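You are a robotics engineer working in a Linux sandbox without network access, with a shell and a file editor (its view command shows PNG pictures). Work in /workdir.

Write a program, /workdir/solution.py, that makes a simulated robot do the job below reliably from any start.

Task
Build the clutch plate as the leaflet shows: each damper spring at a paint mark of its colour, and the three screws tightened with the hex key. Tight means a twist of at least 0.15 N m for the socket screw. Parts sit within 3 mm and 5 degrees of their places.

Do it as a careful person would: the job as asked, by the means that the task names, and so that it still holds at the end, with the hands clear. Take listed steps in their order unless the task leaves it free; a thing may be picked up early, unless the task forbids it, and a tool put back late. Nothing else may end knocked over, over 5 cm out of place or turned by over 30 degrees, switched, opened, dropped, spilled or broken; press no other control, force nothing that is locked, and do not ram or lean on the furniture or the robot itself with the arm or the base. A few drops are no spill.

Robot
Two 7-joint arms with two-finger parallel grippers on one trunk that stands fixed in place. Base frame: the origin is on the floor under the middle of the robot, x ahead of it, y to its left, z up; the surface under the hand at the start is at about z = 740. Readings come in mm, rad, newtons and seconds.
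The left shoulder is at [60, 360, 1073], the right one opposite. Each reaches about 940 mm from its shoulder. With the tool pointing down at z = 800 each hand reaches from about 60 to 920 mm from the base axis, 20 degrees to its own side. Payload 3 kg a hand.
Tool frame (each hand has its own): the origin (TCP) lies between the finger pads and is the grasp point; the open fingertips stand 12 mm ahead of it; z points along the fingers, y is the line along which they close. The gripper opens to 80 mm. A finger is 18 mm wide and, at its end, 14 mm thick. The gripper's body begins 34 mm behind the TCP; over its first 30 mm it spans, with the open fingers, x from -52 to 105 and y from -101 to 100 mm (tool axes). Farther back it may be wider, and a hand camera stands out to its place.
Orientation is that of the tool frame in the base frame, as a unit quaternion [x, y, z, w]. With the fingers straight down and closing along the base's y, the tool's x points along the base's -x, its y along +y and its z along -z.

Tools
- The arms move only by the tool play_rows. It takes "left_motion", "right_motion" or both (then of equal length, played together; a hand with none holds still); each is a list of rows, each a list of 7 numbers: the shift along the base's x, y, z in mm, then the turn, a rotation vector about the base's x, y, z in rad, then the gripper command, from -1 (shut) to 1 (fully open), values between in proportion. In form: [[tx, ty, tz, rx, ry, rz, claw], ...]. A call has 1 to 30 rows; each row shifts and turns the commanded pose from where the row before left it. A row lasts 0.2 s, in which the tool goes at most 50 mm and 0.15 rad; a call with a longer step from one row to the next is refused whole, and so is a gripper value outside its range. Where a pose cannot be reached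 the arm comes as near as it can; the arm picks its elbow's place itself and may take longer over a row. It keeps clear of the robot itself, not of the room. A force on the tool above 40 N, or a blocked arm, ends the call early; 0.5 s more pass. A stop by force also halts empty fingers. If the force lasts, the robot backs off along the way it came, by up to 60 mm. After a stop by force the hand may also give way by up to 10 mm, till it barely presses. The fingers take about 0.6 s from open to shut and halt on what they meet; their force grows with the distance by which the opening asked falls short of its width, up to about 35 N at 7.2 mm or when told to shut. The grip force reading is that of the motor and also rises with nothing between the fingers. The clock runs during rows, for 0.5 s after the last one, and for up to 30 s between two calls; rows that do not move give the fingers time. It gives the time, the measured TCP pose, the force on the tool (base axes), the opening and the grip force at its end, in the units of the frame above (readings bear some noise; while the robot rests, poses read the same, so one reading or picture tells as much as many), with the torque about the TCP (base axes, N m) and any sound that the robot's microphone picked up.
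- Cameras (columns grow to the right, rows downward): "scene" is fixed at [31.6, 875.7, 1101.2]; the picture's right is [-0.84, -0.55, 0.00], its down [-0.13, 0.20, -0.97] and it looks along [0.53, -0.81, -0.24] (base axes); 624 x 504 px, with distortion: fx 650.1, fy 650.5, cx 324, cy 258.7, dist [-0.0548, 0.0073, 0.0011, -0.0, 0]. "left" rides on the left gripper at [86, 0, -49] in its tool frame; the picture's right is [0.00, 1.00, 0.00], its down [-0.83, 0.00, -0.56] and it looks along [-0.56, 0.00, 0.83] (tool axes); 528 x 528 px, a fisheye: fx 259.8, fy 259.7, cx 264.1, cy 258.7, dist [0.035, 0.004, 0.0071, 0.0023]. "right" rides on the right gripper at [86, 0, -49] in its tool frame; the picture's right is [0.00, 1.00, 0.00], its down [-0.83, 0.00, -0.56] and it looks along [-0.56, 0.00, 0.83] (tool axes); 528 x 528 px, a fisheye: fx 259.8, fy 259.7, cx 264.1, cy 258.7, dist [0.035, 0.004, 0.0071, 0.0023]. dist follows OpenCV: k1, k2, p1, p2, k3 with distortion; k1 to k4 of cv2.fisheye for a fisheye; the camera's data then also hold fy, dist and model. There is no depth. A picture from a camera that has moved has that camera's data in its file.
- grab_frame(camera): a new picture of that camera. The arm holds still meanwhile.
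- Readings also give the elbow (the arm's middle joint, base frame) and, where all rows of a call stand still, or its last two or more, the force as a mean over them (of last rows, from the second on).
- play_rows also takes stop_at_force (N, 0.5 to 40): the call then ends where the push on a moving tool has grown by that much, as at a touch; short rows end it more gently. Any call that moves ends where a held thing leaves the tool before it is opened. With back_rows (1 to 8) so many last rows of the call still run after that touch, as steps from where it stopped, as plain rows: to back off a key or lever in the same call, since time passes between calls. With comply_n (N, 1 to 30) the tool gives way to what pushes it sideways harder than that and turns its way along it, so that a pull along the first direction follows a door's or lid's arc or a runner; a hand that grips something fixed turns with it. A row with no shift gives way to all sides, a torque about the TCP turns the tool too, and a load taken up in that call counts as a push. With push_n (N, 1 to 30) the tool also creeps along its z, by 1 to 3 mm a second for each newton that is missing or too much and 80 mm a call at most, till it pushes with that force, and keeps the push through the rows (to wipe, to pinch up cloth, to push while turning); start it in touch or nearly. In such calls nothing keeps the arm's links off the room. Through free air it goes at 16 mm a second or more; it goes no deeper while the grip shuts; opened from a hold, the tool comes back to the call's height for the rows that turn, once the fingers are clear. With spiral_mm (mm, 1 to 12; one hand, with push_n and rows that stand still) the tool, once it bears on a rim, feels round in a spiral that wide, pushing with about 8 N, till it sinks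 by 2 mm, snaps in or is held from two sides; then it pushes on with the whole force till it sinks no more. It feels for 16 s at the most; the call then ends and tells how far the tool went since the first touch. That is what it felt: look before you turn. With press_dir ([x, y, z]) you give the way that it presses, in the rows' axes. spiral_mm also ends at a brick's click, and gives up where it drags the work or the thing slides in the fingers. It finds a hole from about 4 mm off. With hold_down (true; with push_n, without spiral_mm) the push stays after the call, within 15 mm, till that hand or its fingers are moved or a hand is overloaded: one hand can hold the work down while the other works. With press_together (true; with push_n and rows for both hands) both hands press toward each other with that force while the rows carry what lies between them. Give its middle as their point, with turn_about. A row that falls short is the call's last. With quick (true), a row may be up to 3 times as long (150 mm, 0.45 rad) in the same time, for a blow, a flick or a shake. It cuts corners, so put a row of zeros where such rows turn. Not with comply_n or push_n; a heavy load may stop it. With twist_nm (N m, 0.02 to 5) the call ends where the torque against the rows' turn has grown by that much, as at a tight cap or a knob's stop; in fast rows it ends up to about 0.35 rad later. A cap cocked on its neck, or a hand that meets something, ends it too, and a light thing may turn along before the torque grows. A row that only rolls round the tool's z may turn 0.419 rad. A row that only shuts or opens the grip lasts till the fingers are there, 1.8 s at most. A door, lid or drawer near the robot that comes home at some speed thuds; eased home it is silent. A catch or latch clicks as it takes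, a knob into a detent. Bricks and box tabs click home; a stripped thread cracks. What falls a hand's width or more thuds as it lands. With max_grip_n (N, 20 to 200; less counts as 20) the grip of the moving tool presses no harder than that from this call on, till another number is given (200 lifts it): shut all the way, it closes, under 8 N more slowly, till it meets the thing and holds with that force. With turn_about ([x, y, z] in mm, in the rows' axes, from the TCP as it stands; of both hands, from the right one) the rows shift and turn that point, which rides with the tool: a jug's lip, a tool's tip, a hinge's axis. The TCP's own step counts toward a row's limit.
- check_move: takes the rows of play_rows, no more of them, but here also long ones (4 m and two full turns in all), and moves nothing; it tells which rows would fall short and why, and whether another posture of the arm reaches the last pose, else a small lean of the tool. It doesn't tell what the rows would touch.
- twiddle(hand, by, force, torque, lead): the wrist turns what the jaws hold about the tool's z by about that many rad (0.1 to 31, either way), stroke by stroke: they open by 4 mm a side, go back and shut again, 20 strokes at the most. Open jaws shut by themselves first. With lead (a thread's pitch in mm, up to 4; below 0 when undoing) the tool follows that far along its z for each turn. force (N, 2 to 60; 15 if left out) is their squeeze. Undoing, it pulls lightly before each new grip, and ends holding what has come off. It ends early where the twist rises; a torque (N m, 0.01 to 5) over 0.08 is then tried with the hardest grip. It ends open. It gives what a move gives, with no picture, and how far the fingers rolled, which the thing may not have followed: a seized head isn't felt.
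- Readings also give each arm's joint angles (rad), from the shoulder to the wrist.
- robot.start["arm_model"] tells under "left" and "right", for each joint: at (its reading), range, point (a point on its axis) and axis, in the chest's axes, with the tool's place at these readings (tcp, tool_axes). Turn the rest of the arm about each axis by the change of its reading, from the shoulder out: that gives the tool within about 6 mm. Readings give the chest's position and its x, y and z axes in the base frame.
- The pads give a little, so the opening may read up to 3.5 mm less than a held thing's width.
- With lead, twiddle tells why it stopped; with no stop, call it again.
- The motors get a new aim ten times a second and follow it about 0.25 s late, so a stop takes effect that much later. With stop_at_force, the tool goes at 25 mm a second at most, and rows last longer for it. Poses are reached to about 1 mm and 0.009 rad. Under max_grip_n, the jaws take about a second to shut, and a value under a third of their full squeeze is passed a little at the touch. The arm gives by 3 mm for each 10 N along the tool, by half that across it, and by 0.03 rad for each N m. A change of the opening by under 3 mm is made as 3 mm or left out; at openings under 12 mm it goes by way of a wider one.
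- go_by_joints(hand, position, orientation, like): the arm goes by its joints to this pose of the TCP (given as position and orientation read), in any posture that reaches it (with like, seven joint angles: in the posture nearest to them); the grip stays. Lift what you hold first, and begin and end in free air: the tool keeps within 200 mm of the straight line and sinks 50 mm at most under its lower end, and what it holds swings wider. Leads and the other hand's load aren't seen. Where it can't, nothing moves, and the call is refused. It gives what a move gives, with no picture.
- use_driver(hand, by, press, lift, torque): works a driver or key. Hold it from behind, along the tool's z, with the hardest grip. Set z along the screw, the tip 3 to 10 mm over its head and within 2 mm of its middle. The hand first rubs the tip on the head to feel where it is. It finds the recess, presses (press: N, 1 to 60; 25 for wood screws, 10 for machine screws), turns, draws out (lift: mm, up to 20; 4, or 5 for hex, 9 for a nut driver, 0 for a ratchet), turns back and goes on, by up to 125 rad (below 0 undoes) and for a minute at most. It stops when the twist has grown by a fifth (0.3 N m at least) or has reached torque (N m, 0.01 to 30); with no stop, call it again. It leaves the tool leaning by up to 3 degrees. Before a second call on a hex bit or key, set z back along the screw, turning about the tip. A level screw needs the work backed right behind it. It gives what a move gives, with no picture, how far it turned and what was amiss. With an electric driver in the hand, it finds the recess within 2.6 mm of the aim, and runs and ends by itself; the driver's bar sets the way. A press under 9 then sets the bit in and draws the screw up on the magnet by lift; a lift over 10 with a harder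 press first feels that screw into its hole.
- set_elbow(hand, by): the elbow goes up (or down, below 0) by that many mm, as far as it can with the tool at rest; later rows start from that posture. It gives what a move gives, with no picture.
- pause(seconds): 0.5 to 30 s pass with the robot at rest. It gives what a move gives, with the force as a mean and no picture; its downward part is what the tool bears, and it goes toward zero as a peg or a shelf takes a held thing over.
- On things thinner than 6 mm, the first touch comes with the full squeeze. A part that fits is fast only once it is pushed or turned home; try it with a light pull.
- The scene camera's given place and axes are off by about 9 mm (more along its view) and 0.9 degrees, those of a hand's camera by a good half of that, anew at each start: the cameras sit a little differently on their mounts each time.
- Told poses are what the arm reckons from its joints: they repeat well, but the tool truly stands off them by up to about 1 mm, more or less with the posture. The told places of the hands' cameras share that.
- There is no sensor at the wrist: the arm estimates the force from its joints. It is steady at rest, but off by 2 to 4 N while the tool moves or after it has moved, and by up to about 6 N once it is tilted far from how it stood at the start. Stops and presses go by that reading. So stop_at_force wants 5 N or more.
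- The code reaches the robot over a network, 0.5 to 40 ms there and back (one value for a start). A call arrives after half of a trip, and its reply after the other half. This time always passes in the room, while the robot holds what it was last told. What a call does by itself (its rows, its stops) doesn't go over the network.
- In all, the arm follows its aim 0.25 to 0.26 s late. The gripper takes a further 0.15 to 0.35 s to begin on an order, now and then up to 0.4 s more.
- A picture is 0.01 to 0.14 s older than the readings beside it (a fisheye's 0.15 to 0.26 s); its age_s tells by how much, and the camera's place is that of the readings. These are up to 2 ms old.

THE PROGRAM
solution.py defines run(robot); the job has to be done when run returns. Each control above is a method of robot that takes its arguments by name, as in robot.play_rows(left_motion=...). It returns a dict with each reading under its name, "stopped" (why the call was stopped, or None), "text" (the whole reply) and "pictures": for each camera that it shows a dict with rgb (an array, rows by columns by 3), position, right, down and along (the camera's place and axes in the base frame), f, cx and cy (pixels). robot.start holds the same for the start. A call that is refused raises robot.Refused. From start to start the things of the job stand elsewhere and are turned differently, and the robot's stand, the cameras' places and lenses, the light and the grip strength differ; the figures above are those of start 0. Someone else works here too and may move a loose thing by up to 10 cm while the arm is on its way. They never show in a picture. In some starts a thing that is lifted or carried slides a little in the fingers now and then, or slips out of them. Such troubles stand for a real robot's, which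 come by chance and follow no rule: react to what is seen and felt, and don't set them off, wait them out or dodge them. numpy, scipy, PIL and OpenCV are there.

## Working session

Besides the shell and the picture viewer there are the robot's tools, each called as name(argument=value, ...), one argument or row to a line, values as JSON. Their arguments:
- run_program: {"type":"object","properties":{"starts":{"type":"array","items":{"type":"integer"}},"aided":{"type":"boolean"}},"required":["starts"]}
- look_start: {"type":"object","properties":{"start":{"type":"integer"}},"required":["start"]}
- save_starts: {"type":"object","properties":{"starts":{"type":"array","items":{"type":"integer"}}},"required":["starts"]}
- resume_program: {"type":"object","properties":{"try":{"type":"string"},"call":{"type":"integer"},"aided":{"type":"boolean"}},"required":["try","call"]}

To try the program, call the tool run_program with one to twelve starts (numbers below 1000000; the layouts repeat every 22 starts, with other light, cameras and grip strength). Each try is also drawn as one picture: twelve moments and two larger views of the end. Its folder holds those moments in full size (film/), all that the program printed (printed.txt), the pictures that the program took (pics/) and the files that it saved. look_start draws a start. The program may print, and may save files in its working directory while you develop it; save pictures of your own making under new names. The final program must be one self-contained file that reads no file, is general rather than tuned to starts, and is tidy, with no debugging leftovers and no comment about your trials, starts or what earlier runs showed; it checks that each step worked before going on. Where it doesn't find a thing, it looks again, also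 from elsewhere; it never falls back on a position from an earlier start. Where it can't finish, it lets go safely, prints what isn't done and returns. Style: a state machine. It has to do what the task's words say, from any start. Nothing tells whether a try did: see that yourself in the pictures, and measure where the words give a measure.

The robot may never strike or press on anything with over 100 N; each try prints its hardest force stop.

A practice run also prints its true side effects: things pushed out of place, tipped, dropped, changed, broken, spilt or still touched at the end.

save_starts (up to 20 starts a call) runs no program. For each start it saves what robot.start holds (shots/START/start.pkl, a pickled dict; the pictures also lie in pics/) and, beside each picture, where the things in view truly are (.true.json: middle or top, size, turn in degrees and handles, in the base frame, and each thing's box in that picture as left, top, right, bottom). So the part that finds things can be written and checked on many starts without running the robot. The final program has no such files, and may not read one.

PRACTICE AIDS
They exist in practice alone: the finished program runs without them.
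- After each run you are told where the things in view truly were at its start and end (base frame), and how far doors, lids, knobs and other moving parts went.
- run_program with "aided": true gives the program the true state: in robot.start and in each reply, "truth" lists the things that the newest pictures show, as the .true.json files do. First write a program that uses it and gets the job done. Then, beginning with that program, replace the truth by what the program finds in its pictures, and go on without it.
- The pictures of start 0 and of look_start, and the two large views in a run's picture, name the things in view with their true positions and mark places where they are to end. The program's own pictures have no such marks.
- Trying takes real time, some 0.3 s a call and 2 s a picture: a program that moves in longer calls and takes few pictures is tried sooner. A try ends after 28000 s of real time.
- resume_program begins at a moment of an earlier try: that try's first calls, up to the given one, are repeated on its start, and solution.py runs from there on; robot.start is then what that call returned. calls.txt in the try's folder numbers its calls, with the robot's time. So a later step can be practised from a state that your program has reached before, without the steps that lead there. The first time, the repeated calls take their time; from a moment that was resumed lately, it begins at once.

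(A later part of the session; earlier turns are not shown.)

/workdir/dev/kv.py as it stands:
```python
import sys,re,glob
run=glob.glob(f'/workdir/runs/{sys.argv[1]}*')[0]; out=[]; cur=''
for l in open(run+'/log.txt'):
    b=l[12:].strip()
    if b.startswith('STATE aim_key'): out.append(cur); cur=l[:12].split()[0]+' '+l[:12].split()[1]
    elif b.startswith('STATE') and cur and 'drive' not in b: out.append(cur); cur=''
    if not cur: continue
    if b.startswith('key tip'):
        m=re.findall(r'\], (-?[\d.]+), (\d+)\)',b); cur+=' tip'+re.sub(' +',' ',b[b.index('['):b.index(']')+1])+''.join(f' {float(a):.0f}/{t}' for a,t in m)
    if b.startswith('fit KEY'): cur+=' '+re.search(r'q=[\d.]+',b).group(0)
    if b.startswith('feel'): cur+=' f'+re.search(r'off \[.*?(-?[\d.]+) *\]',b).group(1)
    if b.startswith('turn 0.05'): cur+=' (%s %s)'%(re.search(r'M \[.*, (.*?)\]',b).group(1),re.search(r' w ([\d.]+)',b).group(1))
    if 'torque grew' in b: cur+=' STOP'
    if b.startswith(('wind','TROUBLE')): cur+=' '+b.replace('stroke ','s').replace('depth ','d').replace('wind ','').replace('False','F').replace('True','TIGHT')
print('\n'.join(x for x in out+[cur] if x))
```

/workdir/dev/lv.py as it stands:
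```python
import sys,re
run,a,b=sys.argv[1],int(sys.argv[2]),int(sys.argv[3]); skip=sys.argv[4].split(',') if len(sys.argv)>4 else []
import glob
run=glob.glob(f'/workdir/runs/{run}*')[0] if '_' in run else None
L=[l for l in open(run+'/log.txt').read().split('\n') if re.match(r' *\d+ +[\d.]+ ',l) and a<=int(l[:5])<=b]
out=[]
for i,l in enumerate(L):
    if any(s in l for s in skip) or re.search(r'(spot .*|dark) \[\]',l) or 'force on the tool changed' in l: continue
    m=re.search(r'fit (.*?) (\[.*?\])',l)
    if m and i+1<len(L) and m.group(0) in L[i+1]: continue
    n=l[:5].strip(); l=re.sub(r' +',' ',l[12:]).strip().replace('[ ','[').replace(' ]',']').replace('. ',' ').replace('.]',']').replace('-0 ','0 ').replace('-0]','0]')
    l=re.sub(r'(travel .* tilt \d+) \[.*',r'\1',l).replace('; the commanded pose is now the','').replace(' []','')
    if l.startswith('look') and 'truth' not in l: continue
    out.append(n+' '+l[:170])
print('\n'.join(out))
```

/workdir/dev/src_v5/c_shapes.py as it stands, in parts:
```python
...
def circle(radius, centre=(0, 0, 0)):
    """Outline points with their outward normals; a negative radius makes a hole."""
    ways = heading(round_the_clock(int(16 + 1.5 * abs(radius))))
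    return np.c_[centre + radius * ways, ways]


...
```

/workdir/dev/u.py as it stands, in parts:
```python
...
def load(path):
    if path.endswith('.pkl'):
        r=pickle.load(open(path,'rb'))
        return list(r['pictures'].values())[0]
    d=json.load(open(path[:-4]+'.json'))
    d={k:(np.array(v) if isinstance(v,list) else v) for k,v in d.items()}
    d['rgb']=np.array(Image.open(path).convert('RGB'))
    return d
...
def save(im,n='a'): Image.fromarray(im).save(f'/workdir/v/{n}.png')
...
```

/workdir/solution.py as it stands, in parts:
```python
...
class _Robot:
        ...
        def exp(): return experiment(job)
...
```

```bash
cd /workdir; cat > dev/t69.py <<'E'
import pickle,glob,sys,numpy as np
np.set_printoptions(precision=1,suppress=True,linewidth=200)
for f in sorted(glob.glob('/workdir/runs/022*/exp.pkl')):
    r=pickle.load(open(f,'rb')); print(f.split('/')[-2][9:],len(r))
    if len(r)<15: continue
    for e in r:
        if e['S'] in 'BE': continue
        d=[-s[1][2] for s in e['steps'][1:]]
        ok=any(x>3 for x in d)
        last=e['steps'][-1]
        print(' ',e['S'],e['sign'],'off',e['off'][:2],'seen',e['seen'],'T',e['truth'][0] if e['truth'] else None,'OK ' if ok else 'NO ',' '.join('%s%s'%(s[0][0],s[1]) for s in e['steps'][1:]).replace('  ',' '))
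E
python3 dev/t69.py | cut -c1-200 | head -90
```

```text
110 29
  A 1 off [1.  1.5] seen [581.8  10.  805.8] T ([582.0, 10.0, 796.0], -63.0) NO  f[0.6 2. 0.1] t[2. 2. 0.] t[ 2.6 0.4 -0. ] a[2.6 0.4 0.1]
  F -1 off [-0.2  0.9] seen [581.5  10.  805.7] T ([582.0, 10.0, 796.0], -66.0) OK  f[ 0.6 0.4 -4.7]
  C 1 off [0.6 0.7] seen [582.    9.8 805.7] T ([582.0, 10.0, 796.0], -72.0) OK  f[-0.2 0.9 -1.1] t[ 1.1 0.3 -4.8]
  A -1 off [0. 0.] seen [582.   10.3 805.6] T ([582.0, 10.0, 796.0], -118.0) OK  f[ 0.4 -0.6 -0.8] t[ 0.1 -0.3 -3.2] t[-0.3 -0.6 -3.5] a[-0.6 -0.6 -4.4]
  C 1 off [ 1.6 -0.9] seen [582.    9.5 806.1] T ([582.0, 10.0, 796.0], -3.0) NO  f[ 1.7 -0.8 -0.1] t[ 1.1 -1.1 -0.2] t[ 1.2 -1.3 -1.1] a[ 1.2 -1.2 -1.1]
  F -1 off [-0.7 -0.6] seen [581.9  10.3 806.1] T ([582.0, 10.0, 796.0], -11.0) OK  f[-0.7 -0.6 -5. ]
  D -1 off [-0.  0.] seen [581.8  10.  805.9] T ([582.0, 10.0, 796.0], -53.0) OK  f[ 0.7 0.2 -1.2] t[-0.2 -0.5 -4.7]
  D 1 off [ 0.3 -1.8] seen [582.    9.6 805.8] T ([582.0, 10.0, 796.0], -59.0) OK  f[ 0.3 -1.5 -0.2] t[ 0.6 -2.4 -4.9]
  F 1 off [-1.2 -1.4] seen [581.6   9.8 805.9] T ([582.0, 10.0, 796.0], 35.0) OK  f[-1.1 -1.4 0. ] p[ 0. -1. -0.1] t[ 0.1 -1.8 -0.3] t[-0.7 -1.7 -1.1] a[-1.1 -1.5 -5. ]
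  D 1 off [-0.1  0.9] seen [581.8  10.  805.6] T ([582.0, 10.0, 796.0], 35.0) OK  f[ 0.6 1.2 -0.9] t[ 0.6 0.5 -4.9]
  F -1 off [-1.8  0.3] seen [581.6  10.1 805.7] T ([582.0, 10.0, 796.0], -1.0) NO  f[-2.7 0.5 0. ] p[-2.4 0.8 -0.2] t[-2.1 -0.5 -0.2] t[-0.7 -0. -1.1] a[-0.9 0.2 -1.4]
  A 1 off [1.8 0.3] seen [581.9   9.7 805.7] T ([582.0, 10.0, 796.0], 0.0) OK  f[1.7 0.3 0. ] t[ 0.8 0.1 -2.3] t[ 0.7 -0.5 -3.6] a[ 0.9 -0.2 -4.6]
  F 1 off [0. 0.] seen [581.9   9.9 805.4] T ([582.0, 10.0, 796.0], -18.0) OK  f[-0.1 1.1 -0.7] p[ 0.4 1.2 -0.8] t[ 1.1 0.2 -2.6] t[-0.1 -0.7 -3.1] a[ 0.2 -0.6 -5. ]
  C -1 off [-0.1 -0.9] seen [581.7  10.1 805.2] T ([582.0, 10.0, 796.0], -132.0) OK  f[-0.3 -1.3 -0.3] t[ 1.2 -0.9 -3.6] a[ 1.2 -1.1 -4.9]
  D 1 off [-0.2 -1.8] seen [581.8  10.  805.3] T ([582.0, 10.0, 796.0], -132.0) NO  f[-0.3 -1.8 -0.1] t[ 0.9 -2.1 -0.1] t[ 0.8 -2.2 -0.1] a[ 0.6 -2.8 -0.1]
  C -1 off [0. 0.] seen [581.8  10.1 805.1] T ([582.0, 10.0, 795.0], -140.0) OK  f[ 0.9 -0.1 -1.3] t[-0.8 0.2 -4.5]
  A 1 off [ 0. -0.] seen [581.7  10.  805.4] T ([582.0, 10.0, 796.0], -85.0) OK  f[-0.1 0.2 0.2] t[ 0.2 -0.4 -0.2] t[ 0.4 -1.3 -2.8] a[ 0.1 -1.5 -4.4]
  D -1 off [ 0. -0.] seen [581.8   9.8 805.5] T ([582.0, 10.0, 796.0], -85.0) OK  f[ 0.4 -0.2 -0.4] t[ 0.6 0.7 -1. ] t[ 0.5 0.7 -4.8]
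  A 1 off [0.3 0.8] seen [582.1   9.8 805.6] T ([582.0, 10.0, 796.0], 1.0) OK  f[ 0.1 0.5 -4.6]
  C -1 off [-0. -0.] seen [581.6  10.1 805.8] T ([582.0, 10.0, 796.0], 7.0) OK  f[ 0.  0.2 -0.2] t[-0.2 0.2 -1.1] t[ 0.1 1.2 -4.6]
111 11
112 1
113 36
  A 1 off [0.3 0.8] seen [426.4  69.8 806.1] T ([427.0, 70.0, 796.0], -95.0) OK  f[ 0.7 1.4 -4.9]
  F 1 off [-1.6  0.9] seen [426.3  69.9 805.9] T ([427.0, 70.0, 796.0], -94.0) NO  f[-1.4 1.1 0. ] p[-0.8 2. -0.1] t[-2.4 1.4 -0. ] t[-2.2 0.8 0. ] a[-2.  1.3 0. ]
  C -1 off [-1.8 -0.3] seen [426.8  70.5 805.9] T ([427.0, 70.0, 796.0], -94.0) OK  f[-1.4 0.2 0.3] t[-2. -1.3 -4.5]
  A 1 off [-0.  0.] seen [426.6  70.  805.7] T ([427.0, 70.0, 796.0], -33.0) OK  f[ 0.2 -0.7 0.3] t[-0.4 -0.1 -4.7]
  C 1 off [-0.6  1.7] seen [426.7  69.9 806.3] T ([427.0, 70.0, 796.0], -63.0) OK  f[-0.4 1.4 -1.1] t[-0.6 2.2 -5.2]
  D -1 off [1.7 0.4] seen [426.6  69.9 806. ] T ([427.0, 70.0, 796.0], -107.0) NO  f[ 2.2 -0.1 -0.1] t[ 2.2 1.1 -0.4] t[ 1.9 1.6 -0.4] a[ 1.7 1.7 -0.4]
  C 1 off [0. 0.] seen [426.5  69.6 806.2] T ([427.0, 70.0, 796.0], -107.0) OK  f[-0.1 -0. -0.3] t[ 0.7 -0.2 -1.5] t[ 0.8 0. -5.3]
  A -1 off [-0.2  0.9] seen [426.9  70.6 805.7] T ([427.0, 70.0, 796.0], 178.0) OK  f[-0.9 0.5 -0. ] t[ 0.6 -0.2 -1.3] t[-0.4 0.7 -4.7]
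  C 1 off [0. 0.] seen [426.4  70.1 805.8] T ([427.0, 70.0, 796.0], -125.0) OK  f[ 0.1 1. -1.2] t[ 0.2 -1. -4.9]
  D -1 off [0.  0.9] seen [426.7  70.5 805.4] T ([427.0, 70.0, 795.0], 78.0) OK  f[0.4 0.6 0.1] t[1.3 0.7 0.3] t[ 1.1 1.2 -4.5]
  A -1 off [ 0. -0.] seen [426.8  70.4 805.6] T ([427.0, 70.0, 795.0], 164.0) OK  f[ 0.4 -0.8 -1.1] t[-0.  0.7 -4.2]
  F 1 off [-0.  0.] seen [426.6  69.9 805.6] T ([427.0, 70.0, 796.0], -136.0) NO  f[ 0.1 -0.4 0.1] p[ 0.8 0.5 -0.1] t[ 0.6 -0.4 -0.5] t[-0.5 -0.2 -0.5] a[-0.5 -0.3 -0.5]
  A 1 off [-1.1  1.4] seen [426.6  69.9 806. ] T ([427.0, 70.0, 796.0], -142.0) OK  f[ 0.  1.3 -1.2] t[-0.7 0.5 -5.2]
  C -1 off [ 0.6 -0.6] seen [426.8  70.2 805.4] T ([427.0, 70.0, 796.0], 180.0) OK  f[ 0.6 -0.4 -0.1] t[ 0.3 -1.6 -4.3]
  A -1 off [-0.5 -1.7] seen [427.   70.7 805.9] T ([427.0, 70.0, 796.0], -131.0) OK  f[-0. -0.7 -1. ] t[-1.1 -1.3 -4.7]
  D 1 off [-0. -0.] seen [426.2  70.1 805.9] T ([427.0, 70.0, 796.0], -91.0) OK  f[ 0.9 -0.3 -0.1] t[ 0.1 -0. -5.1]
  D -1 off [-0.4  0.8] seen [426.6  70.3 805.9] T ([427.0, 70.0, 796.0], -128.0) OK  f[ 0.1 0.6 -4.8]
  F 1 off [ 0.3 -1.8] seen [426.3  70.  806. ] T ([427.0, 70.0, 796.0], -130.0) OK  f[-0.5 -1.9 -0.1] p[ 0.3 -0.8 -0.2] t[ 1.3 -1.4 -0.4] t[ 1.1 -1.9 -2.2] a[ 0.7 -1.8 -5.1]
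  F -1 off [-0.   0.9] seen [426.7  70.6 805.9] T ([427.0, 70.0, 796.0], -134.0) OK  f[ 0.1 0.7 -0.5] p[ 1.7 2.2 -0.4] t[ 0.2 1.3 -4.1]
  D 1 off [0.2 1.8] seen [426.6  70.  805.9] T ([427.0, 70.0, 796.0], -133.0) OK  f[ 0.8 1.6 -1.3] t[ 0.9 2.3 -5.3]
  D -1 off [0. 0.] seen [426.5  70.6 805.6] T ([427.0, 70.0, 795.0], 145.0) OK  f[-1.1 -0.4 -0.1] t[ 0.1 -0.5 -4.8]
  F -1 off [ 0. -0.] seen [426.8  70.5 805.6] T ([427.0, 70.0, 796.0], 169.0) OK  f[ 0.2 -0.8 -1.2] p[ 0.8 0.7 -1.3] t[-0.5 0.9 -4.6]
  F -1 off [-0.4  0.8] seen [426.5  70.8 805.4] T ([427.0, 70.0, 795.0], 93.0) OK  f[ 0.4 0.4 -0.5] p[ 1.1 1.6 -0.1] t[-0.4 0.3 -4.4]
  C -1 off [-0.9  0.3] seen [427.   70.  805.3] T ([427.0, 70.0, 795.0], 101.0) OK  f[-0.1 0.1 -4.7]
114 6
116 7
118 36
  D -1 off [0. 0.] seen [426.9  19.6 806.2] T ([427.0, 20.0, 796.0], 135.0) OK  f[ 0. -0.4 -4.9]
  F 1 off [-0.  0.] seen [426.6  19.5 805.9] T ([427.0, 20.0, 796.0], 130.0) NO  f[-0.3 0.2 -0.1] p[ 0.5 1.4 -0.1] t[-0.2 -0.2 -0.4] t[ 0.6 -1. -0.2] a[ 0.8 -0.8 -0.3]
  C -1 off [-0.  0.] seen [427.   19.6 806.2] T ([427.0, 20.0, 796.0], 130.0) NO  f[-0.9 0.2 -0.2] t[-0.1 -1.4 -0.2] t[ 1.3 -0.4 -0.3] a[ 1.7 -0.2 -0.3]
  A 1 off [-0.  0.] seen [427.1  19.3 806.1] T ([427.0, 20.0, 796.0], 130.0) OK  f[-0.7 0.8 -1. ] t[ 0.9 0.8 -3.4] a[ 1.1 0.6 -5.3]
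  A 1 off [ 1.1 -1.4] seen [426.4  19.7 806. ] T ([427.0, 20.0, 796.0], 160.0) NO  f[ 1.7 -1.5 -0. ] t[ 1.8 -1.9 -0.5] t[ 1. -2.1 -0.5] a[ 1.1 -1.9 -0.6]
  C -1 off [-0.7  0.6] seen [427.   19.7 805.6] T ([427.0, 20.0, 796.0], 160.0) OK  f[-0.3 0.3 0.1] t[-0.6 0.4 0.1] t[-0.9 1.2 -3.1] a[-0.8 0.9 -4. ]
  F 1 off [-0.5  0.7] seen [426.5  19.8 805.5] T ([427.0, 20.0, 796.0], -174.0) NO  f[-1.4 0.9 -0.1] p[-0.8 1.8 -0.2] t[-0.9 1. -0.2] t[-0.2 1.9 -0.1] a[ 0.1 2. -0.1]
  D -1 off [-0.7 -0.5] seen [427.4  19.5 805.3] T ([427.0, 20.0, 796.0], -174.0) NO  f[-0.7 -0.5 -0. ] t[-0.  0.6 -0. ] t[ 0.3 -0.2 -1. ] a[ 0.1 -0.2 -0.9]
  A 1 off [-0.8 -1.6] seen [426.2  19.8 805.3] T ([427.0, 20.0, 796.0], -133.0) NO  f[-0.9 -1.3 -0. ] t[-0.3 -1.4 0.3] t[ 0.3 -2.2 -0.1] a[ 0.7 -1.3 0.1]
  F -1 off [-0.6 -0.7] seen [427.4  19.8 805.6] T ([427.0, 20.0, 796.0], -133.0) NO  f[-0.4 -0.8 -0.2] p[-0.2 -0.2 -0.3] t[-1.8 -0.3 -0.2] t[-1.7 -1.1 -0.2] a[-1.7 -0.8 -0.2]
  D 1 off [1.6 0.7] seen [426.6  19.  805.6] T ([427.0, 20.0, 796.0], 164.0) NO  f[ 2.1 0.6 -0.1] t[ 3.4 0. -0.1] t[ 2.6 -0.2 -0.3] a[ 2.2 -0.7 -0.3]
  C -1 off [0. 0.] seen [427.3  20.1 805.4] T ([427.0, 20.0, 796.0], 163.0) OK  f[ 0.4 0. -1.3] t[ 0.7 -0.3 -4.6]
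  A -1 off [0. 0.] seen [427.4  19.4 805.1] T ([427.0, 20.0, 796.0], 62.0) NO  f[ 0.2 -0.5 0.3] t[-0.9 1.2 0.3] t[-0.9 0.5 0.1] a[-0.8 0.7 0.1]
  D 1 off [-0.1 -0.9] seen [426.7  19.8 805.3] T ([427.0, 20.0, 796.0], 62.0) NO  f[-0.1 -1.5 -0.1] t[ 0.3 -1.7 0.1] t[ 0.7 -0.4 -0.3] a[ 0.1 -1.1 -0.3]
  C -1 off [-0.9 -0.3] seen [427.4  19.3 805.1] T ([427.0, 20.0, 796.0], 62.0) NO  f[-1.6 -0.2 -0. ] t[-1.3 -0.9 0.2] t[ 0.4 -0.1 0.1] a[ 0.1 -0.2 0.1]
  F 1 off [1.5 1. ] seen [426.3  20.5 804.2] T ([427.0, 20.0, 796.0], 63.0) NO  f[1.9 1.1 0.9] p[2.2 2. 0.8] t[1.2 0.5 1.1] t[1.2 0.2 0.9] a[1.2 0.3 0.8]
  A -1 off [ 0.8 -0.3] seen [427.3  19.3 805.2] T ([427.0, 20.0, 796.0], 63.0) NO  f[ 0.9 -0.1 0.2] t[ 0.2 0.2 -0. ] t[-0.3 -0.6 -0. ] a[ 0. -0.8 -0. ]
  C 1 off [1.4 1.1] seen [426.5  20.  805.1] T ([427.0, 20.0, 796.0], 63.0) NO  f[1.9 1.2 0.2] t[ 0.9 -0.1 0.3] t[1.3 1.5 0.2] a[1.4 1.3 0.2]
  F -1 off [-1.2  1.3] seen [427.1  19.6 805.4] T ([427.0, 20.0, 796.0], 62.0) NO  f[-0.5 1.3 0. ] p[-0.1 2.4 -0.3] t[-1.3 1.6 0. ] t[-1.6 1.3 -1.1] a[-1.2 1.6 -1.1]
  A -1 off [-0.8 -0.5] seen [427.3  19.8 805.2] T ([427.0, 20.0, 796.0], 64.0) OK  f[ 0.2 0.1 -1. ] t[-1.2 0.2 -4.3]
  C -1 off [1.8 0.2] seen [427.   19.9 805.3] T ([427.0, 20.0, 796.0], 62.0) OK  f[ 1. -0.8 -1.1] t[ 3. -0.1 -4.5]
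  D 1 off [-0. -0.] seen [426.6  19.2 805.6] T ([427.0, 20.0, 796.0], 108.0) NO  f[-0.5 0.7 -0. ] t[ 0.9 -0.5 -0.1] t[ 1.7 0.6 -0.2] a[ 1.1 0.1 -0.1]
  D 1 off [1.2 1.4] seen [424.6  18.8 801.4] T ([427.0, 20.0, 796.0], 105.0) NO  f[1.6 1. 4.3] t[1.4 1.1 4.1] t[1.6 2. 4.2] a[0.1 1.5 4.1]
  F -1 off [0. 0.] seen [429.9  22.  797.9] T ([427.0, 20.0, 796.0], 76.0) OK  f[-0.4 -0.7 -3.5] a[-0.2 -0.5 -3.5]
119 1
123 1
124 10
126 5
```

```bash
cd /workdir; for r in 88 89 90 91 94 96 97 99 102 104 107 109; do echo "== $r $(tail -1 runs/021_start$r/printed.txt | cut -c1-150)"; python3 dev/kv.py 021_start$r | awk '{s=""; for(i=1;i<=NF;i++) if($i ~ /^(d-?[0-9]|TIGHT|TROUBLE)/) s=s" "$i; printf "%s |", s} END{print ""}'; done
```

```text
== 88 t=1567 real=6313 ['399:the right arm did not get to its place', '1108:the right arm was stopped on its way', '1111:the right arm was stopped on its wa
 d5.5 d6.5 | d0.6 | d5.2 TIGHT d6.6 | d5.6 d6.7 | d5.8 TIGHT d6.3 | d0.8 | d0.9 | d0.8 | d0.7 | d0.6 | d0.8 | d1.6 | d1.7 | d5.4 d6.2 | d0.5 | d5.4 TIGHT d6.1 |
== 89 t=1070 real=2753 ['256:the yellow spring is not where it was seen', '341:no friction washer is within reach', '389:no friction washer is within reach'
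 |
== 90 t=853 real=3525 ['138:the left arm did not get to its place', '171:the left hand cannot reach the seat', '266:the red spring does not go in', '369:the
 |
== 91 t=1601 real=6069 ['139:the left arm did not get to its place', '319:the friction washer cannot be put in as it is held', '342:the friction washer is n
 d0.8 | d0.4 | d0.3 | d0.6 | d2.0 | d1.5 | d2.1 | d1.9 | d0.8 | d1.0 | d1.1 | d0.8 | d0.9 | d0.8 | d-0.2 | d1.0 | d0.9 | d1.2 | d0.9 | d-0.0 | TROUBLE |
== 94 t=752 real=1756 ['108:the left arm did not get to its place', '201:the left hand cannot reach the seat', '247:no red spring is within reach', '303:no 
 |
== 96 t=804 real=2156 ['292:the right arm did not get to its place', '317:the right arm did not get to its place', '363:the friction washer does not sit rig
 |
== 97 t=1516 real=5049 ['327:the right arm was stopped on its way', '484:the right arm did not get to its place', '499:the right arm did not get to its plac
 |
== 99 t=985 real=2511 ['175:the left arm was stopped on its way', '261:the left arm was stopped on its way', '350:no yellow spring is within reach', '401:no
 |
== 102 t=939 real=3085 ['545:the right arm did not get to its place', '563:the right arm did not get to its place', '566:the right arm did not get to its pla
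 |
== 104 t=883 real=2310 ['103:the red spring is not where it was seen', '315:the yellow spring does not sit rightly', '371:no yellow spring is within reach', 
 |
== 107 t=1266 real=5255 ['111:the left arm was stopped on its way']
 d4.7 d5.4 | d0.2 | d3.7 d5.7 | d4.3 TIGHT d3.9 | d1.3 | d2.1 d4.8 | d4.1 d4.6 | TIGHT d2.9 | d5.4 d6.0 | d4.2 TIGHT d5.1 |
== 109 t=1212 real=5024 ['257:the yellow spring cannot be grasped there', '616:the fingers met something on their way to the scre']
 d1.6 d5.6 | d2.8 TIGHT d5.7 | d0.2 | d5.1 d5.7 | d3.1 TIGHT d3.6 | d5.1 d5.7 | TIGHT d2.3 |
```

```bash
cd /workdir; cat > dev/t70.py <<'E'
import pickle,glob,sys,numpy as np,cv2
from PIL import Image
ims=[]
for f in sorted(glob.glob('/workdir/runs/022*/exp.pkl')):
    r=pickle.load(open(f,'rb'))
    if len(r)<6: continue
    im=np.full((330,330,3),255,np.uint8); K=50
    for a in (1,2,3): cv2.circle(im,(165,165),a*K,(200,200,200),1)
    cv2.putText(im,f.split('/')[-2][9:],(5,15),0,.5,(0,0,0))
    for e in r:
        if abs(e['top']-805.7)>1.5: continue
        s=e['steps'][1]; d=-s[1][2]
        yaw=e['yaw']-np.arctan2(e['load'][1,0],-e['load'][0,0])*0
        c,sn=np.cos(-yaw),np.sin(-yaw); p=np.array([[c,-sn],[sn,c]])@s[1][:2]
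        ok=any(-x[1][2]>3 for x in e['steps'][1:])
        col=(0,160,0) if d>3 else (0,0,255) if d>.7 else (255,160,0) if ok else (255,0,0)
        cv2.circle(im,(int(165+K*p[0]),int(165-K*p[1])),5,col,-1 if e['S'] in 'ACD' else 1)
    ims.append(im)
    print(f.split('/')[-2][9:],' '.join('%.0f,%.0f,%.0f'%tuple((e['load']@[0,0,-105,1])[:3]) for e in r[::3]))
ims+=[0*ims[0]+255]*(-len(ims)%4)
Image.fromarray(np.vstack([np.hstack(ims[i:i+4]) for i in range(0,len(ims),4)])).save('/workdir/v/a.png')
E
python3 dev/t70.py; grep "truth-load" runs/022_start118/log.txt | awk '{print $1, $(NF-4),$(NF-3),$(NF-2),$(NF-1),$NF}' | tail -38 | tr '\n' ';'; grep -n "KEY_LENGTH\|class Key" src/*.py | head -5; sed -n '/^class Key/,/^class /p;/KEY_SHAFT/p' src/c_shapes.py
```

```text
110 -1,0,105 0,0,106 0,1,106 -2,1,106 -2,9,103 -2,15,102 -2,15,102 -2,17,102 -2,17,101 -3,17,101
111 -0,38,98 1,24,100 0,22,100 -2,19,101
113 -1,21,106 -1,21,106 -2,20,106 -2,19,106 -1,21,105 -1,20,106 -1,20,105 -2,22,104 -5,24,104 -5,21,106 -4,17,106 -2,19,105
114 -1,18,104 -2,20,106
116 -0,1,105 -0,-1,103 -3,-1,103
118 -1,18,103 0,17,103 -2,22,100 -1,21,101 -3,21,101 -1,20,101 -1,20,101 -1,19,101 -0,19,101 -0,19,101 -0,18,101 -0,18,101
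124 -1,0,105 -0,2,104 -2,4,104 -3,5,103
149 0.8 -0.2 -50.4] y-90.0 t0;157 -0.1 0.3 -49.8] y105.0 t1;173 -0.7 0.5 -49.9] y39.0 t1;189 -0.9 0.4 -49.5] y109.0 t1;209 0.1 -0.5 -49.8] y47.0 t2;228 -0.2 -0.8 -49.3] y-173.0 t2;246 -0.3 1.7 -50.2] y21.0 t1;265 -0.4 -0. -49.9] y100.0 t1;284 -0.3 0. -50.1] y16.0 t2;303 -1.2 -0.6 -49.1] y106.0 t1;323 -1.6 1. -48.3] y13.0 t2;342 -0.5 1. -48.6] y107.0 t1;361 -1.2 0.1 -49.5] y24.0 t2;381 0. -0.2 -48.6] y101.0 t2;399 -0.3 1.4 -49.6] y14.0 t1;415 0.4 -1.2 -49.5] y-173.0 t1;434 -2. 0.4 -49.7] y45.0 t2;451 -1.6 1.2 -49.7] y97.0 t1;470 -1.3 1.4 -49.8] y23.0 t2;489 -0.1 -50. ] y98.0 t1;508 -1.4 1.3 -49.2] y13.0 t3;527 -2.2 -0.1 -49.1] y104.0 t1;547 -1.2 3.9 -49.9] y16.0 t2;566 -2.7 -0.9 -49.9] y107.0 t1;585 -1.7 2.5 -49.5] y28.0 t1;605 -2.5 -0.2 -49.9] y110.0 t2;625 -1.4 2.1 -49.4] y22.0 t2;642 -1.9 0.6 -49.7] y100.0 t2;659 -0.4 2.9 -49.8] y16.0 t2;676 -0.2 -2.7 -49.9] y172.0 t0;695 -4.4 1.3 -50.1] y56.0 t3;715 0.1 -2.9 -50.2] y176.0 t0;735 -2.5 2.4 -49.3] y54.0 t1;755 0.3 -2.9 -49.3] y-172.0 t1;774 -4.6 2.3 -49.3] y52.0 t2;791 -4.4 -5.9 -39.9] y108.0 t6;807 -7.9 1. -48.4] y53.0 t6;822 7.6 4.1 -48.4] y-91.0 t6;src/c_shapes.py:6:KEY_LENGTH = 108
src/c_shapes.py:171:class Key(Painted):
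src/c_shapes.py:187:        counts = (points[:, 0] < 45 - KEY_LENGTH) + 2 * (points[:, 0] < 1 - KEY_LENGTH)
src/c_shapes.py:191:KEY_SHAFT = Shaft((-KEY_LENGTH, -8, 3.2))
src/d_parts.py:80:KEY = Kind('hex key', Key(), 'right', KEY_LENGTH, key_holds(), spins(2), 55, 0, 12, tolerance=14)
class Key(Painted):
    """The hex key by its handle; the shaft hangs from the handle's middle."""

    def __init__(self):
        super().__init__(80, 16, ORANGE)
        self.hull = np.vstack([self.hull, carry(UPRIGHT, KEY_SHAFT.hull[::7])])
        self.hull = np.vstack([self.hull, carry(UPRIGHT, KEY_SHAFT.hull[::7])])


class Shaft(Rod):
KEY_SHAFT = Shaft((-KEY_LENGTH, -8, 3.2))
```

View /workdir/v/a.png

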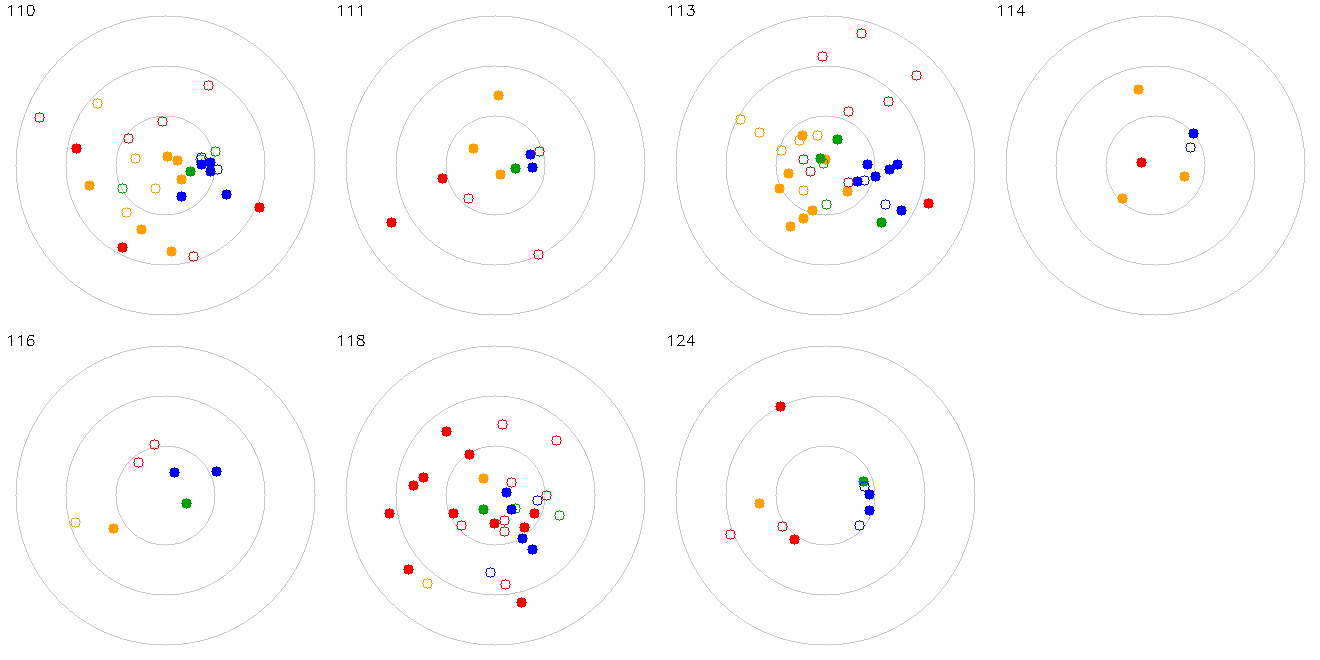

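```bash
cd /workdir; for x in "111 330 356" "112 157 175" "119 158 180" "123 160 176"; do set -- $x; echo == $1; python3 dev/lv.py 022_start$1 $2 $3 "fit,spot"; done | cut -c1-190; cat dev/t66.py
```

```text
== 111
332 feel [486.7 -18.2 907.6] off [0.1 -0.3 4] F [-2.9, 0.4, -0.5] w 14.6
335 feel [480.6 -18.4 905.6] off [0.5 0.5 5.3] F [-1.8, 0.0, -0.9] w 14.6
338 feel [482.3 -19.7 906.6] off [0.1 0.6 3.7] F [-1.1, -0.5, 0.1] w 14.6
339 turn -0.12 off [-0.7 -0.4 0.3] z 910.6 F [-0.5, 0.3, 0.8] M [0.09, -0.34, 0.0] w 14.6 q7 1.99 True
340 MISSED the right arm has no free way
340 TROUBLE the right arm has no free way
340 STATE recover hex key 1
342 STATE place hex key 1
342 TROUBLE the hex key cannot be put in as it is held
342 STATE recover hex key 1
344 STATE place hex key 1
344 TROUBLE the hex key cannot be put in as it is held
344 STATE recover hex key 1
346 STATE place hex key 1
346 TROUBLE the hex key cannot be put in as it is held
346 STATE recover hex key 1
348 STATE place hex key 1
348 TROUBLE the hex key cannot be put in as it is held
348 STATE recover hex key 1
350 STATE place hex key 1
350 TROUBLE the hex key cannot be put in as it is held
350 STATE give_up hex key 1
351 feel [482.4 -19 740.3] off [-0.2 -0.5 169.9] F [-1.9, -0.8, 0.1] w 14.6
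352 grip right 26.6 -> 26.7
353 STATE finish hex key 1
353 MISSED the right arm has no free way
== 112
157 feel [779.5 25.7 910.7] off [0.4 -0.1 3.7] F [1.0, 0.9, -0.3] w 15.0
160 feel [783.6 31.3 908.4] off [-0.1 -0.5 4.9] F [0.9, 0.8, -0.9] w 15.0
161 ! play_rows None ['right hand out of reach, approached as far as the arm can: row 3 (row 3: the arm is stretched; short by 0.0 mm and 0.035 rad)']
162 ! play_rows None ['right hand out of reach, approached as far as the arm can: row 2 (row 2: the arm is stretched; short by 0.0 mm and 0.087 rad)']
163 feel [783.3 31.7 909.4] off [-1.1 -1.9 3.8] F [1.1, 0.6, 0.6] w 15.0
164 turn -0.12 off [0 0.1 -0.1] z 913.1 F [0.2, 0.9, -2.3] M [-0.04, 0.03, -0.04] w 15.0 q7 0.72 True
165 MISSED the right arm has no free way
165 TROUBLE the right arm has no free way
165 STATE recover hex key 1
167 STATE place hex key 1
168 travel right [601.6 -379.8 915.8] yaw 90 tilt 5
170 look right [601.6 -379.8 916.2] w 15.0 truth-load [0.4 -0.2 -49.7] y-90.0 t1
170 key tip in tool [9 -1.6 108.1] [([782.0, 31.0, 796.0], -26.0, 0), ([602.0, -380.0, 866.0], -90.0, 1)]
172 feel [603.1 -379.8 860.3] off [0.1 0.2 0.3] F [1.2, -0.9, -1.0] w 15.0
173 grip right 21.0 -> 21.2
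174 STATE check hex key 1
== 119
158 look right [429.3 -98.8 906.7] w 15.2 truth-load [-0.3 -1.2 -50.4] y28.0 t1
158 key tip in tool [-2.1 18.3 106.7] [([427.0, -80.0, 796.0], 82.0, 0), ([429.0, -100.0, 856.0], 28.0, 1)]
161 feel [432 -78.2 910.4] off [0.1 -0.1 3.7] F [-3.6, 0.3, 1.0] w 15.2
164 feel [425.9 -81 908.1] off [-0.4 -0.1 6.1] F [-1.4, 2.6, -0.3] w 15.2
167 feel [426.2 -80.6 909.1] off [0.4 -0.6 3.7] F [-0.9, -0.1, -0.4] w 15.2
168 turn -0.12 off [-0.1 0 0] z 912.8 F [-0.6, -0.1, -0.8] M [0.14, -0.12, -0.12] w 15.2 q7 1.94 True
169 MISSED the right arm has no free way
169 TROUBLE the right arm has no free way
169 STATE recover hex key 1
171 STATE place hex key 1
172 REFUSED go_by_joints it found no way there; nothing moved
174 REFUSED go_by_joints it found no way there; nothing moved
175 travel right [352.3 -429.5 915.6] yaw -90 tilt 10
177 look right [351.3 -428.8 916.1] w 15.0 truth-load [0.7 0.8 -50.8] y-90.0 t3
177 key tip in tool [1.2 20.3 106.4] [([427.0, -80.0, 796.0], 71.0, 0), ([352.0, -428.0, 865.0], -90.0, 3)]
179 feel [352.3 -429.5 860.1] off [-0.3 0 1.4] F [-2.2, -0.3, 1.3] w 15.0
180 grip right 21.0 -> 20.9
== 123
160 look right [497.6 -31.5 906.7] w 14.8 truth-load [0.4 -0.5 -49.6] y45.0 t1
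160 key tip in tool [-1.3 39.1 100.8] [([482.0, -19.0, 796.0], -115.0, 0), ([498.0, -32.0, 857.0], 45.0, 1)]
163 feel [478.2 -22.1 910.5] off [-0.7 -0.6 3.8] F [-0.1, -0.4, 1.5] w 14.8
166 feel [481.8 -19.5 908.3] off [0.9 0.4 4.8] F [0.0, 0.0, 1.6] w 14.8
169 turn -0.12 off [0.1 -0.6 -0.1] z 908.8 F [1.2, 0.8, -0.8] M [0.16, -0.04, 0.2] w 14.8 q7 1.99 True
170 MISSED the right arm has no free way
170 TROUBLE the right arm has no free way
170 STATE recover hex key 1
172 STATE place hex key 1
173 travel right [302.3 -429.4 915.4] yaw -90 tilt 21
175 look right [301.9 -429.3 915.1] w 14.8 truth-load [0.1 0.3 -50] y-90.0 t1
175 key tip in tool [-0.9 38.8 100.9] [([482.0, -19.0, 796.0], 113.0, 0), ([302.0, -429.0, 865.0], -90.0, 1)]
from t65 import *
np.set_printoptions(precision=2,suppress=True)
old=Arm.route
def route(self,pose):
    try: return old(self,pose)
    except Missed:
        print(place_of(self.goal),bearing(-self.goal[:3,0]),self.joints,place_of(pose),bearing(-pose[:3,0]),slant_of(pose))
        H=self.room.heights(18,self.room.loose)
        for level in range(780,1100,40):
            (starts, early), (ends, late) = (self.postures(raised(each, level)) for each in (self.goal, pose))
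            print(level,early.min().round(1),late.min().round(1),starts[early.argmin()],ends[late.argmin()],self.room.headroom(H,carry(raised(pose,level),self.points())).round())
        raise
Arm.route=route
print(one(int(sys.argv[1])))
```

```bash
cd /workdir; python3 dev/lv.py 022_start113 100 215 "spot,dark" | cut -c1-190; echo; python3 dev/lv.py 022_start118 800 860 "spot,dark" | cut -c1-190
```

```text
101 feel [426.1 69.2 815.1] off [-0.6 0.7 3.1] F [1.9, 0.3, 0.6] w 10.4
104 feel [427 69.2 815.1] off [0.7 -0.3 7.4] F [0.1, 0.0, -0.2] w 10.4
107 feel [428.2 70 815.1] off [0.5 -0.6 7.3] F [0.4, -0.6, 0.2] w 10.4
110 feel [428 70.8 815.1] off [-1.1 -0.7 2.8] F [0.7, 0.0, 0.3] w 10.4
113 feel [427.4 71.5 815.1] off [0.2 0.7 6.8] F [1.0, -0.1, -0.6] w 10.4
116 feel [426.5 71.7 815.1] off [0.4 -1.1 3] F [2.7, -2.3, -0.1] w 10.4
119 feel [425.7 71.5 815.1] off [-0.1 1.5 7.1] F [0.9, 1.1, -0.1] w 10.4
122 feel [425 70.8 815.1] off [0.9 -0.7 3.1] F [1.8, 0.5, -2.4] w 10.5
125 feel [424.8 70 815.1] off [-0.6 0 3.7] F [1.2, -0.4, 0.5] w 10.4
128 feel [425 69.1 815.1] off [0 0.7 3.5] F [-0.1, 0.3, 0.2] w 10.4
131 ! play_rows stopped in row 3 (right hand): the force on the tool passed its limit at 40 N (the reading
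131 feel [425.7 68.5 815.1] off [-1.3 1.4 5.2] F [1.3, -1.7, -0.5] w 10.4
134 feel [426.5 68.3 815.1] off [0.1 0.5 8.1] F [0.2, 0.6, 0.0] w 10.4
137 feel [427.4 68.5 815.1] off [0.2 -0.1 8.1] F [0.3, 0.0, 0.4] w 10.4
140 feel [428 69.1 815.1] off [0 0.1 8] F [1.9, -0.1, -0.9] w 10.4
141 TROUBLE the screw does not go in
141 STATE recover screw 2
146 travel right [574 279.9 784.5] yaw -163 tilt 56
148 look right [574.3 279.2 784.5] w 10.4 truth-load [4 -0.2 0.1] y95.0 t55
148 fit screw [148] q=0.35 [588.7 279.7 773.9] d [1.7 0.6 -2] deg [0 29.7 0]
149 feel [574 279.9 765.5] off [0.7 0 5.2] F [2.7, 1.1, -0.2] w 10.4
150 grip right 22.4 -> 22.4
151 STATE find screw 2
154 travel right [367.7 -105.5 852.9] yaw 30 tilt 0
157 travel right [383.9 -177.6 802.9] yaw 30 tilt 0
162 travel right [353.4 -68.2 802.9] yaw 0 tilt 0
164 fit screw [156, 159, 164] q=0.67 [310.6 -134 750.1] d [0.1 0 0] deg [0 0 0]
164 fit screw [164] q=0.75 [310.8 -134.5 749.9] d [0.1 -0.5 -0.2] deg [0 0 0]
164 aim screw [310.6 -134 750.1] axis [-100.1 -89.7] cost 31.3 hold 66 6.5 slant 0 truth [([311.0, -134.0, 750.0], 180)]
164 STATE pick screw 2
165 grip right 28 -> 28.3
168 travel right [308.1 -134 786.1] yaw 0 tilt 0
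170 fit screw [156, 159, 164, 170] q=0.65 [310.7 -134 750.1] d [0.1 0 0] deg [0 0 0]
170 fit screw [170] q=0.67 [312.9 -133.9 748.2] d [2.2 0.1 -1.9] deg [0 0 0]
170 aim screw [310.7 -134 750.1] axis [22.7 -89.7] cost 31.3 hold 66 6.5 slant 0 truth [([311.0, -134.0, 750.0], 180)]
170 grip right 28 -> 28.3
172 feel [308.2 -134 754.1] off [0.1 0.3 -0.3] F [0.2, -0.2, -0.7] w 28.3
173 grip right 0 -> 12.0
176 look right [308 -134.3 783] w 12.0 truth-load [0.5 0.3 -0.1] y176.0 t180
176 STATE place screw 2
179 travel right [479.5 -218.8 782.6] yaw 41 tilt 53
181 look right [479.3 -219.3 782.2] w 11.3 truth-load [-0.2 -0.4 0.1] y-179.0 t127
182 feel [479.5 -218.8 763.6] off [0.2 -0.3 3.9] F [-0.5, -0.7, -1.0] w 11.3
183 grip right 23.3 -> 23.3
184 STATE find screw 2
186 travel right [416.2 -208.2 865.9] yaw 0 tilt 0
188 MISSED the screw is not where it was seen
189 travel right [370.7 -155 852.9] yaw 30 tilt 0
193 travel right [357.7 -122.1 802.9] yaw 120 tilt 0
198 travel right [318.4 -114.8 802.9] yaw 30 tilt 0
200 fit screw [191, 195, 200] q=0.52 [316.5 -195.5 746.7] d [0 0 0] deg [0 0 0]
200 fit screw [200] q=0.59 [316.8 -195.7 746.3] d [0.3 -0.1 -0.3] deg [0 0 0]
200 MISSED the screw cannot be grasped there
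202 travel right [532.7 250.9 864.7] yaw -150 tilt 0
205 travel right [590.5 199.5 814.9] yaw -30 tilt 0
208 travel right [510.8 285.3 814.9] yaw 120 tilt 0
210 fit screw [204, 207, 210] q=0.53 [589.6 285.2 758.5] d [0 -0.1 0] deg [0 0 0]
210 fit screw [210] q=0.64 [590.1 286.5 755.9] d [0.6 1.3 -2.6] deg [0 0 0]
210 aim screw [589.6 285.2 758.5] axis [-166 15.5] cost 12.7 hold 42 0 slant 19 truth [([590.0, 285.0, 758.0], 74)]
210 STATE pick screw 2
211 grip right 22 -> 23.3
214 travel right [581.8 283.2 798.8] yaw 14 tilt 19

800 ! play_rows None ['head pan, tilt: [0.047, 0.941]']
801 ! go_by_joints None ['head pan, tilt: [0.047, 0.941]']
802 ! play_rows None ['head pan, tilt: [0.047, 0.941]']
802 travel right [427.2 2.8 932.3] yaw 54 tilt 12
803 ! play_rows None ['head pan, tilt: [0.047, 0.941]']
804 ! play_rows None ['head pan, tilt: [0.047, 0.941]']
804 feel [427.2 2.8 900.3] off [0.1 -0.4 0] F [-0.4, 0.1, -0.4] w 15.0
805 ! play_rows None ['head pan, tilt: [0.047, 0.941]']
806 ! pause None ['head pan, tilt: [0.047, 0.941]']
807 look right [427.3 2.6 904.3] w 15.0 truth-load [-7.9 1 -48.4] y53.0 t6
807 fit KEY_SHAFT [807] q=0.58 [429.9 0 906.4] d [0 0 0] deg [0 0 0]
807 key tip in tool [-0.5 18.9 104.3] [([427.0, 20.0, 796.0], 76.0, 0), ([422.0, 1.0, 858.0], 53.0, 6)]
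807 fit SCREW_HEAD [807] q=0.28 [426.2 18.8 784.2] d [-0.9 -0.7 0] deg [0 0 0]
808 ! play_rows None ['head pan, tilt: [0.047, 0.941]']
809 ! play_rows None ['head pan, tilt: [0.047, 0.941]']
810 ! play_rows None ['head pan, tilt: [0.047, 0.941]']
810 feel [420 25.4 896.1] off [0.3 0 0.5] F [-0.6, 0.9, -1.6] w 15.0
811 ! play_rows None ['head pan, tilt: [0.047, 0.941]']
811 fit SCREW_HEAD [807] q=0.32 [427.1 21 780.7] d [0.1 1.5 0] deg [0 0 0]
812 ! play_rows None ['head pan, tilt: [0.047, 0.941]']
813 ! play_rows None ['head pan, tilt: [0.047, 0.941]']
813 feel [425.4 23.8 890.6] off [0.3 0 0.3] F [-3.0, 0.2, 0.6] w 15.0
814 ! play_rows None ['head pan, tilt: [0.047, 0.941]']
814 turn 0.12 off [-0.1 -0.5 0] z 890.6 F [-1.4, 0.4, 0.8] M [-0.11, 0.06, 0.01] w 15.0 q7 0.31 True
815 ! play_rows None ['head pan, tilt: [0.047, 0.941]']
816 ! set_elbow None ['head pan, tilt: [0.047, 0.941]']
816 elbow [268 -344 1324] [-0.3 0.6 1.2 2.2 -0.9 1 0.7]
817 ! set_elbow None ['right hand out of reach, approached as far as the arm can: row 1', 'head pan, tilt: [0.047, 0.941]']
817 elbow [199.9 -286.8 1358.8] [0.1 0.3 0.7 2.2 -0.6 0.8 0.5]
817 STATE place hex key 1
818 ! play_rows None ['head pan, tilt: [0.047, 0.941]']
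819 ! go_by_joints None ['head pan, tilt: [0.047, 0.941]']
820 ! play_rows None ['head pan, tilt: [0.047, 0.941]']
820 travel right [355.7 -330.6 913.2] yaw -90 tilt 12
821 ! pause None ['head pan, tilt: [0.047, 0.941]']
822 look right [355.1 -330.7 913.3] w 15.0 truth-load [7.6 4.1 -48.4] y-91.0 t6
822 fit KEY_SHAFT [822] q=0.57 [351.4 -330.1 915.4] d [0 0 0] deg [0 0.1 0]
822 key tip in tool [-0.5 18.9 104.3] [([359.0, -326.0, 867.0], -91.0, 6)]
822 fit MARKS [822] q=0.00 [496.9 19.6 778.3] d [0 0 0] deg [0 0 0]
823 ! play_rows None ['head pan, tilt: [0.047, 0.941]']
824 ! play_rows None ['head pan, tilt: [0.047, 0.941]']
824 feel [355.7 -330.6 857.7] off [0.4 0.5 0.9] F [0.9, -0.5, 0.0] w 15.0
825 ! play_rows None ['head pan, tilt: [0.047, 0.941]']
825 grip right 21.0 -> 21.1
826 ! play_rows None ['head pan, tilt: [0.047, 0.941]']
826 STATE check hex key 1
827 ! play_rows None ['head pan, tilt: [0.047, 0.941]']
828 ! go_by_joints None ['head pan, tilt: [0.047, 0.941]']
828 travel right [404.5 -359.4 943.7] yaw -30 tilt 0
829 ! pause None ['head pan, tilt: [0.047, 0.941]']
830 fit hex key [830] q=0.05 [343.9 -310.4 919.3] d [-8.1 19.7 59] deg [0 0 -3.7]
830 TROUBLE the hex key does not sit rightly
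830 STATE recover hex key 1
831 ! pause None ['head pan, tilt: [0.047, 0.941]']
832 ! play_rows None ['head pan, tilt: [0.047, 0.941]']
832 STATE find hex key 1
833 ! go_by_joints None ['head pan, tilt: [0.047, 0.941]']
833 travel right [401.5 -356.7 964.1] yaw -30 tilt 0
834 ! pause None ['head pan, tilt: [0.047, 0.941]']
835 MISSED the hex key is not where it was seen
836 ! go_by_joints None ['head pan, tilt: [0.047, 0.941]']
836 travel right [452.4 -219.3 1005.7] yaw 0 tilt 0
837 ! pause None ['head pan, tilt: [0.047, 0.941]']
839 ! go_by_joints None ['head pan, tilt: [0.047, 0.941]']
839 travel right [582.1 -319.6 1005.7] yaw 0 tilt 0
840 ! pause None ['head pan, tilt: [0.047, 0.941]']
842 ! go_by_joints None ['head pan, tilt: [0.047, 0.941]']
842 travel right [402 -359.1 993.7] yaw 0 tilt 0
843 ! pause None ['head pan, tilt: [0.047, 0.941]']
845 ! go_by_joints None ['head pan, tilt: [0.047, 0.941]']
845 travel right [503 20.6 1033.7] yaw 0 tilt 0
846 ! pause None ['head pan, tilt: [0.047, 0.941]']
848 ! go_by_joints None ['head pan, tilt: [0.047, 0.941]']
848 travel right [402.7 -79.1 1005.7] yaw 0 tilt 0
849 ! pause None ['head pan, tilt: [0.047, 0.941]']
851 ! go_by_joints None ['head pan, tilt: [0.047, 0.941]']
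851 travel right [400 -360 1370] yaw 0 tilt 0
852 ! go_by_joints None ['head pan, tilt: [0.047, 0.941]']
852 travel left [454.7 217.1 995.4] yaw 0 tilt 0
853 ! pause None ['head pan, tilt: [0.047, 0.941]']
854 TROUBLE no hex key is within reach
854 STATE recover hex key 1
855 ! pause None ['head pan, tilt: [0.047, 0.941]']
856 ! play_rows None ['head pan, tilt: [0.047, 0.941]']
856 STATE find hex key 1
857 ! go_by_joints None ['head pan, tilt: [0.047, 0.941]']
857 travel left [400 470 1250] yaw 0 tilt 0
858 ! go_by_joints None ['head pan, tilt: [0.047, 0.941]']
858 travel right [453.8 -219.1 1005.7] yaw 0 tilt 0
859 ! pause None ['head pan, tilt: [0.047, 0.941]']
```

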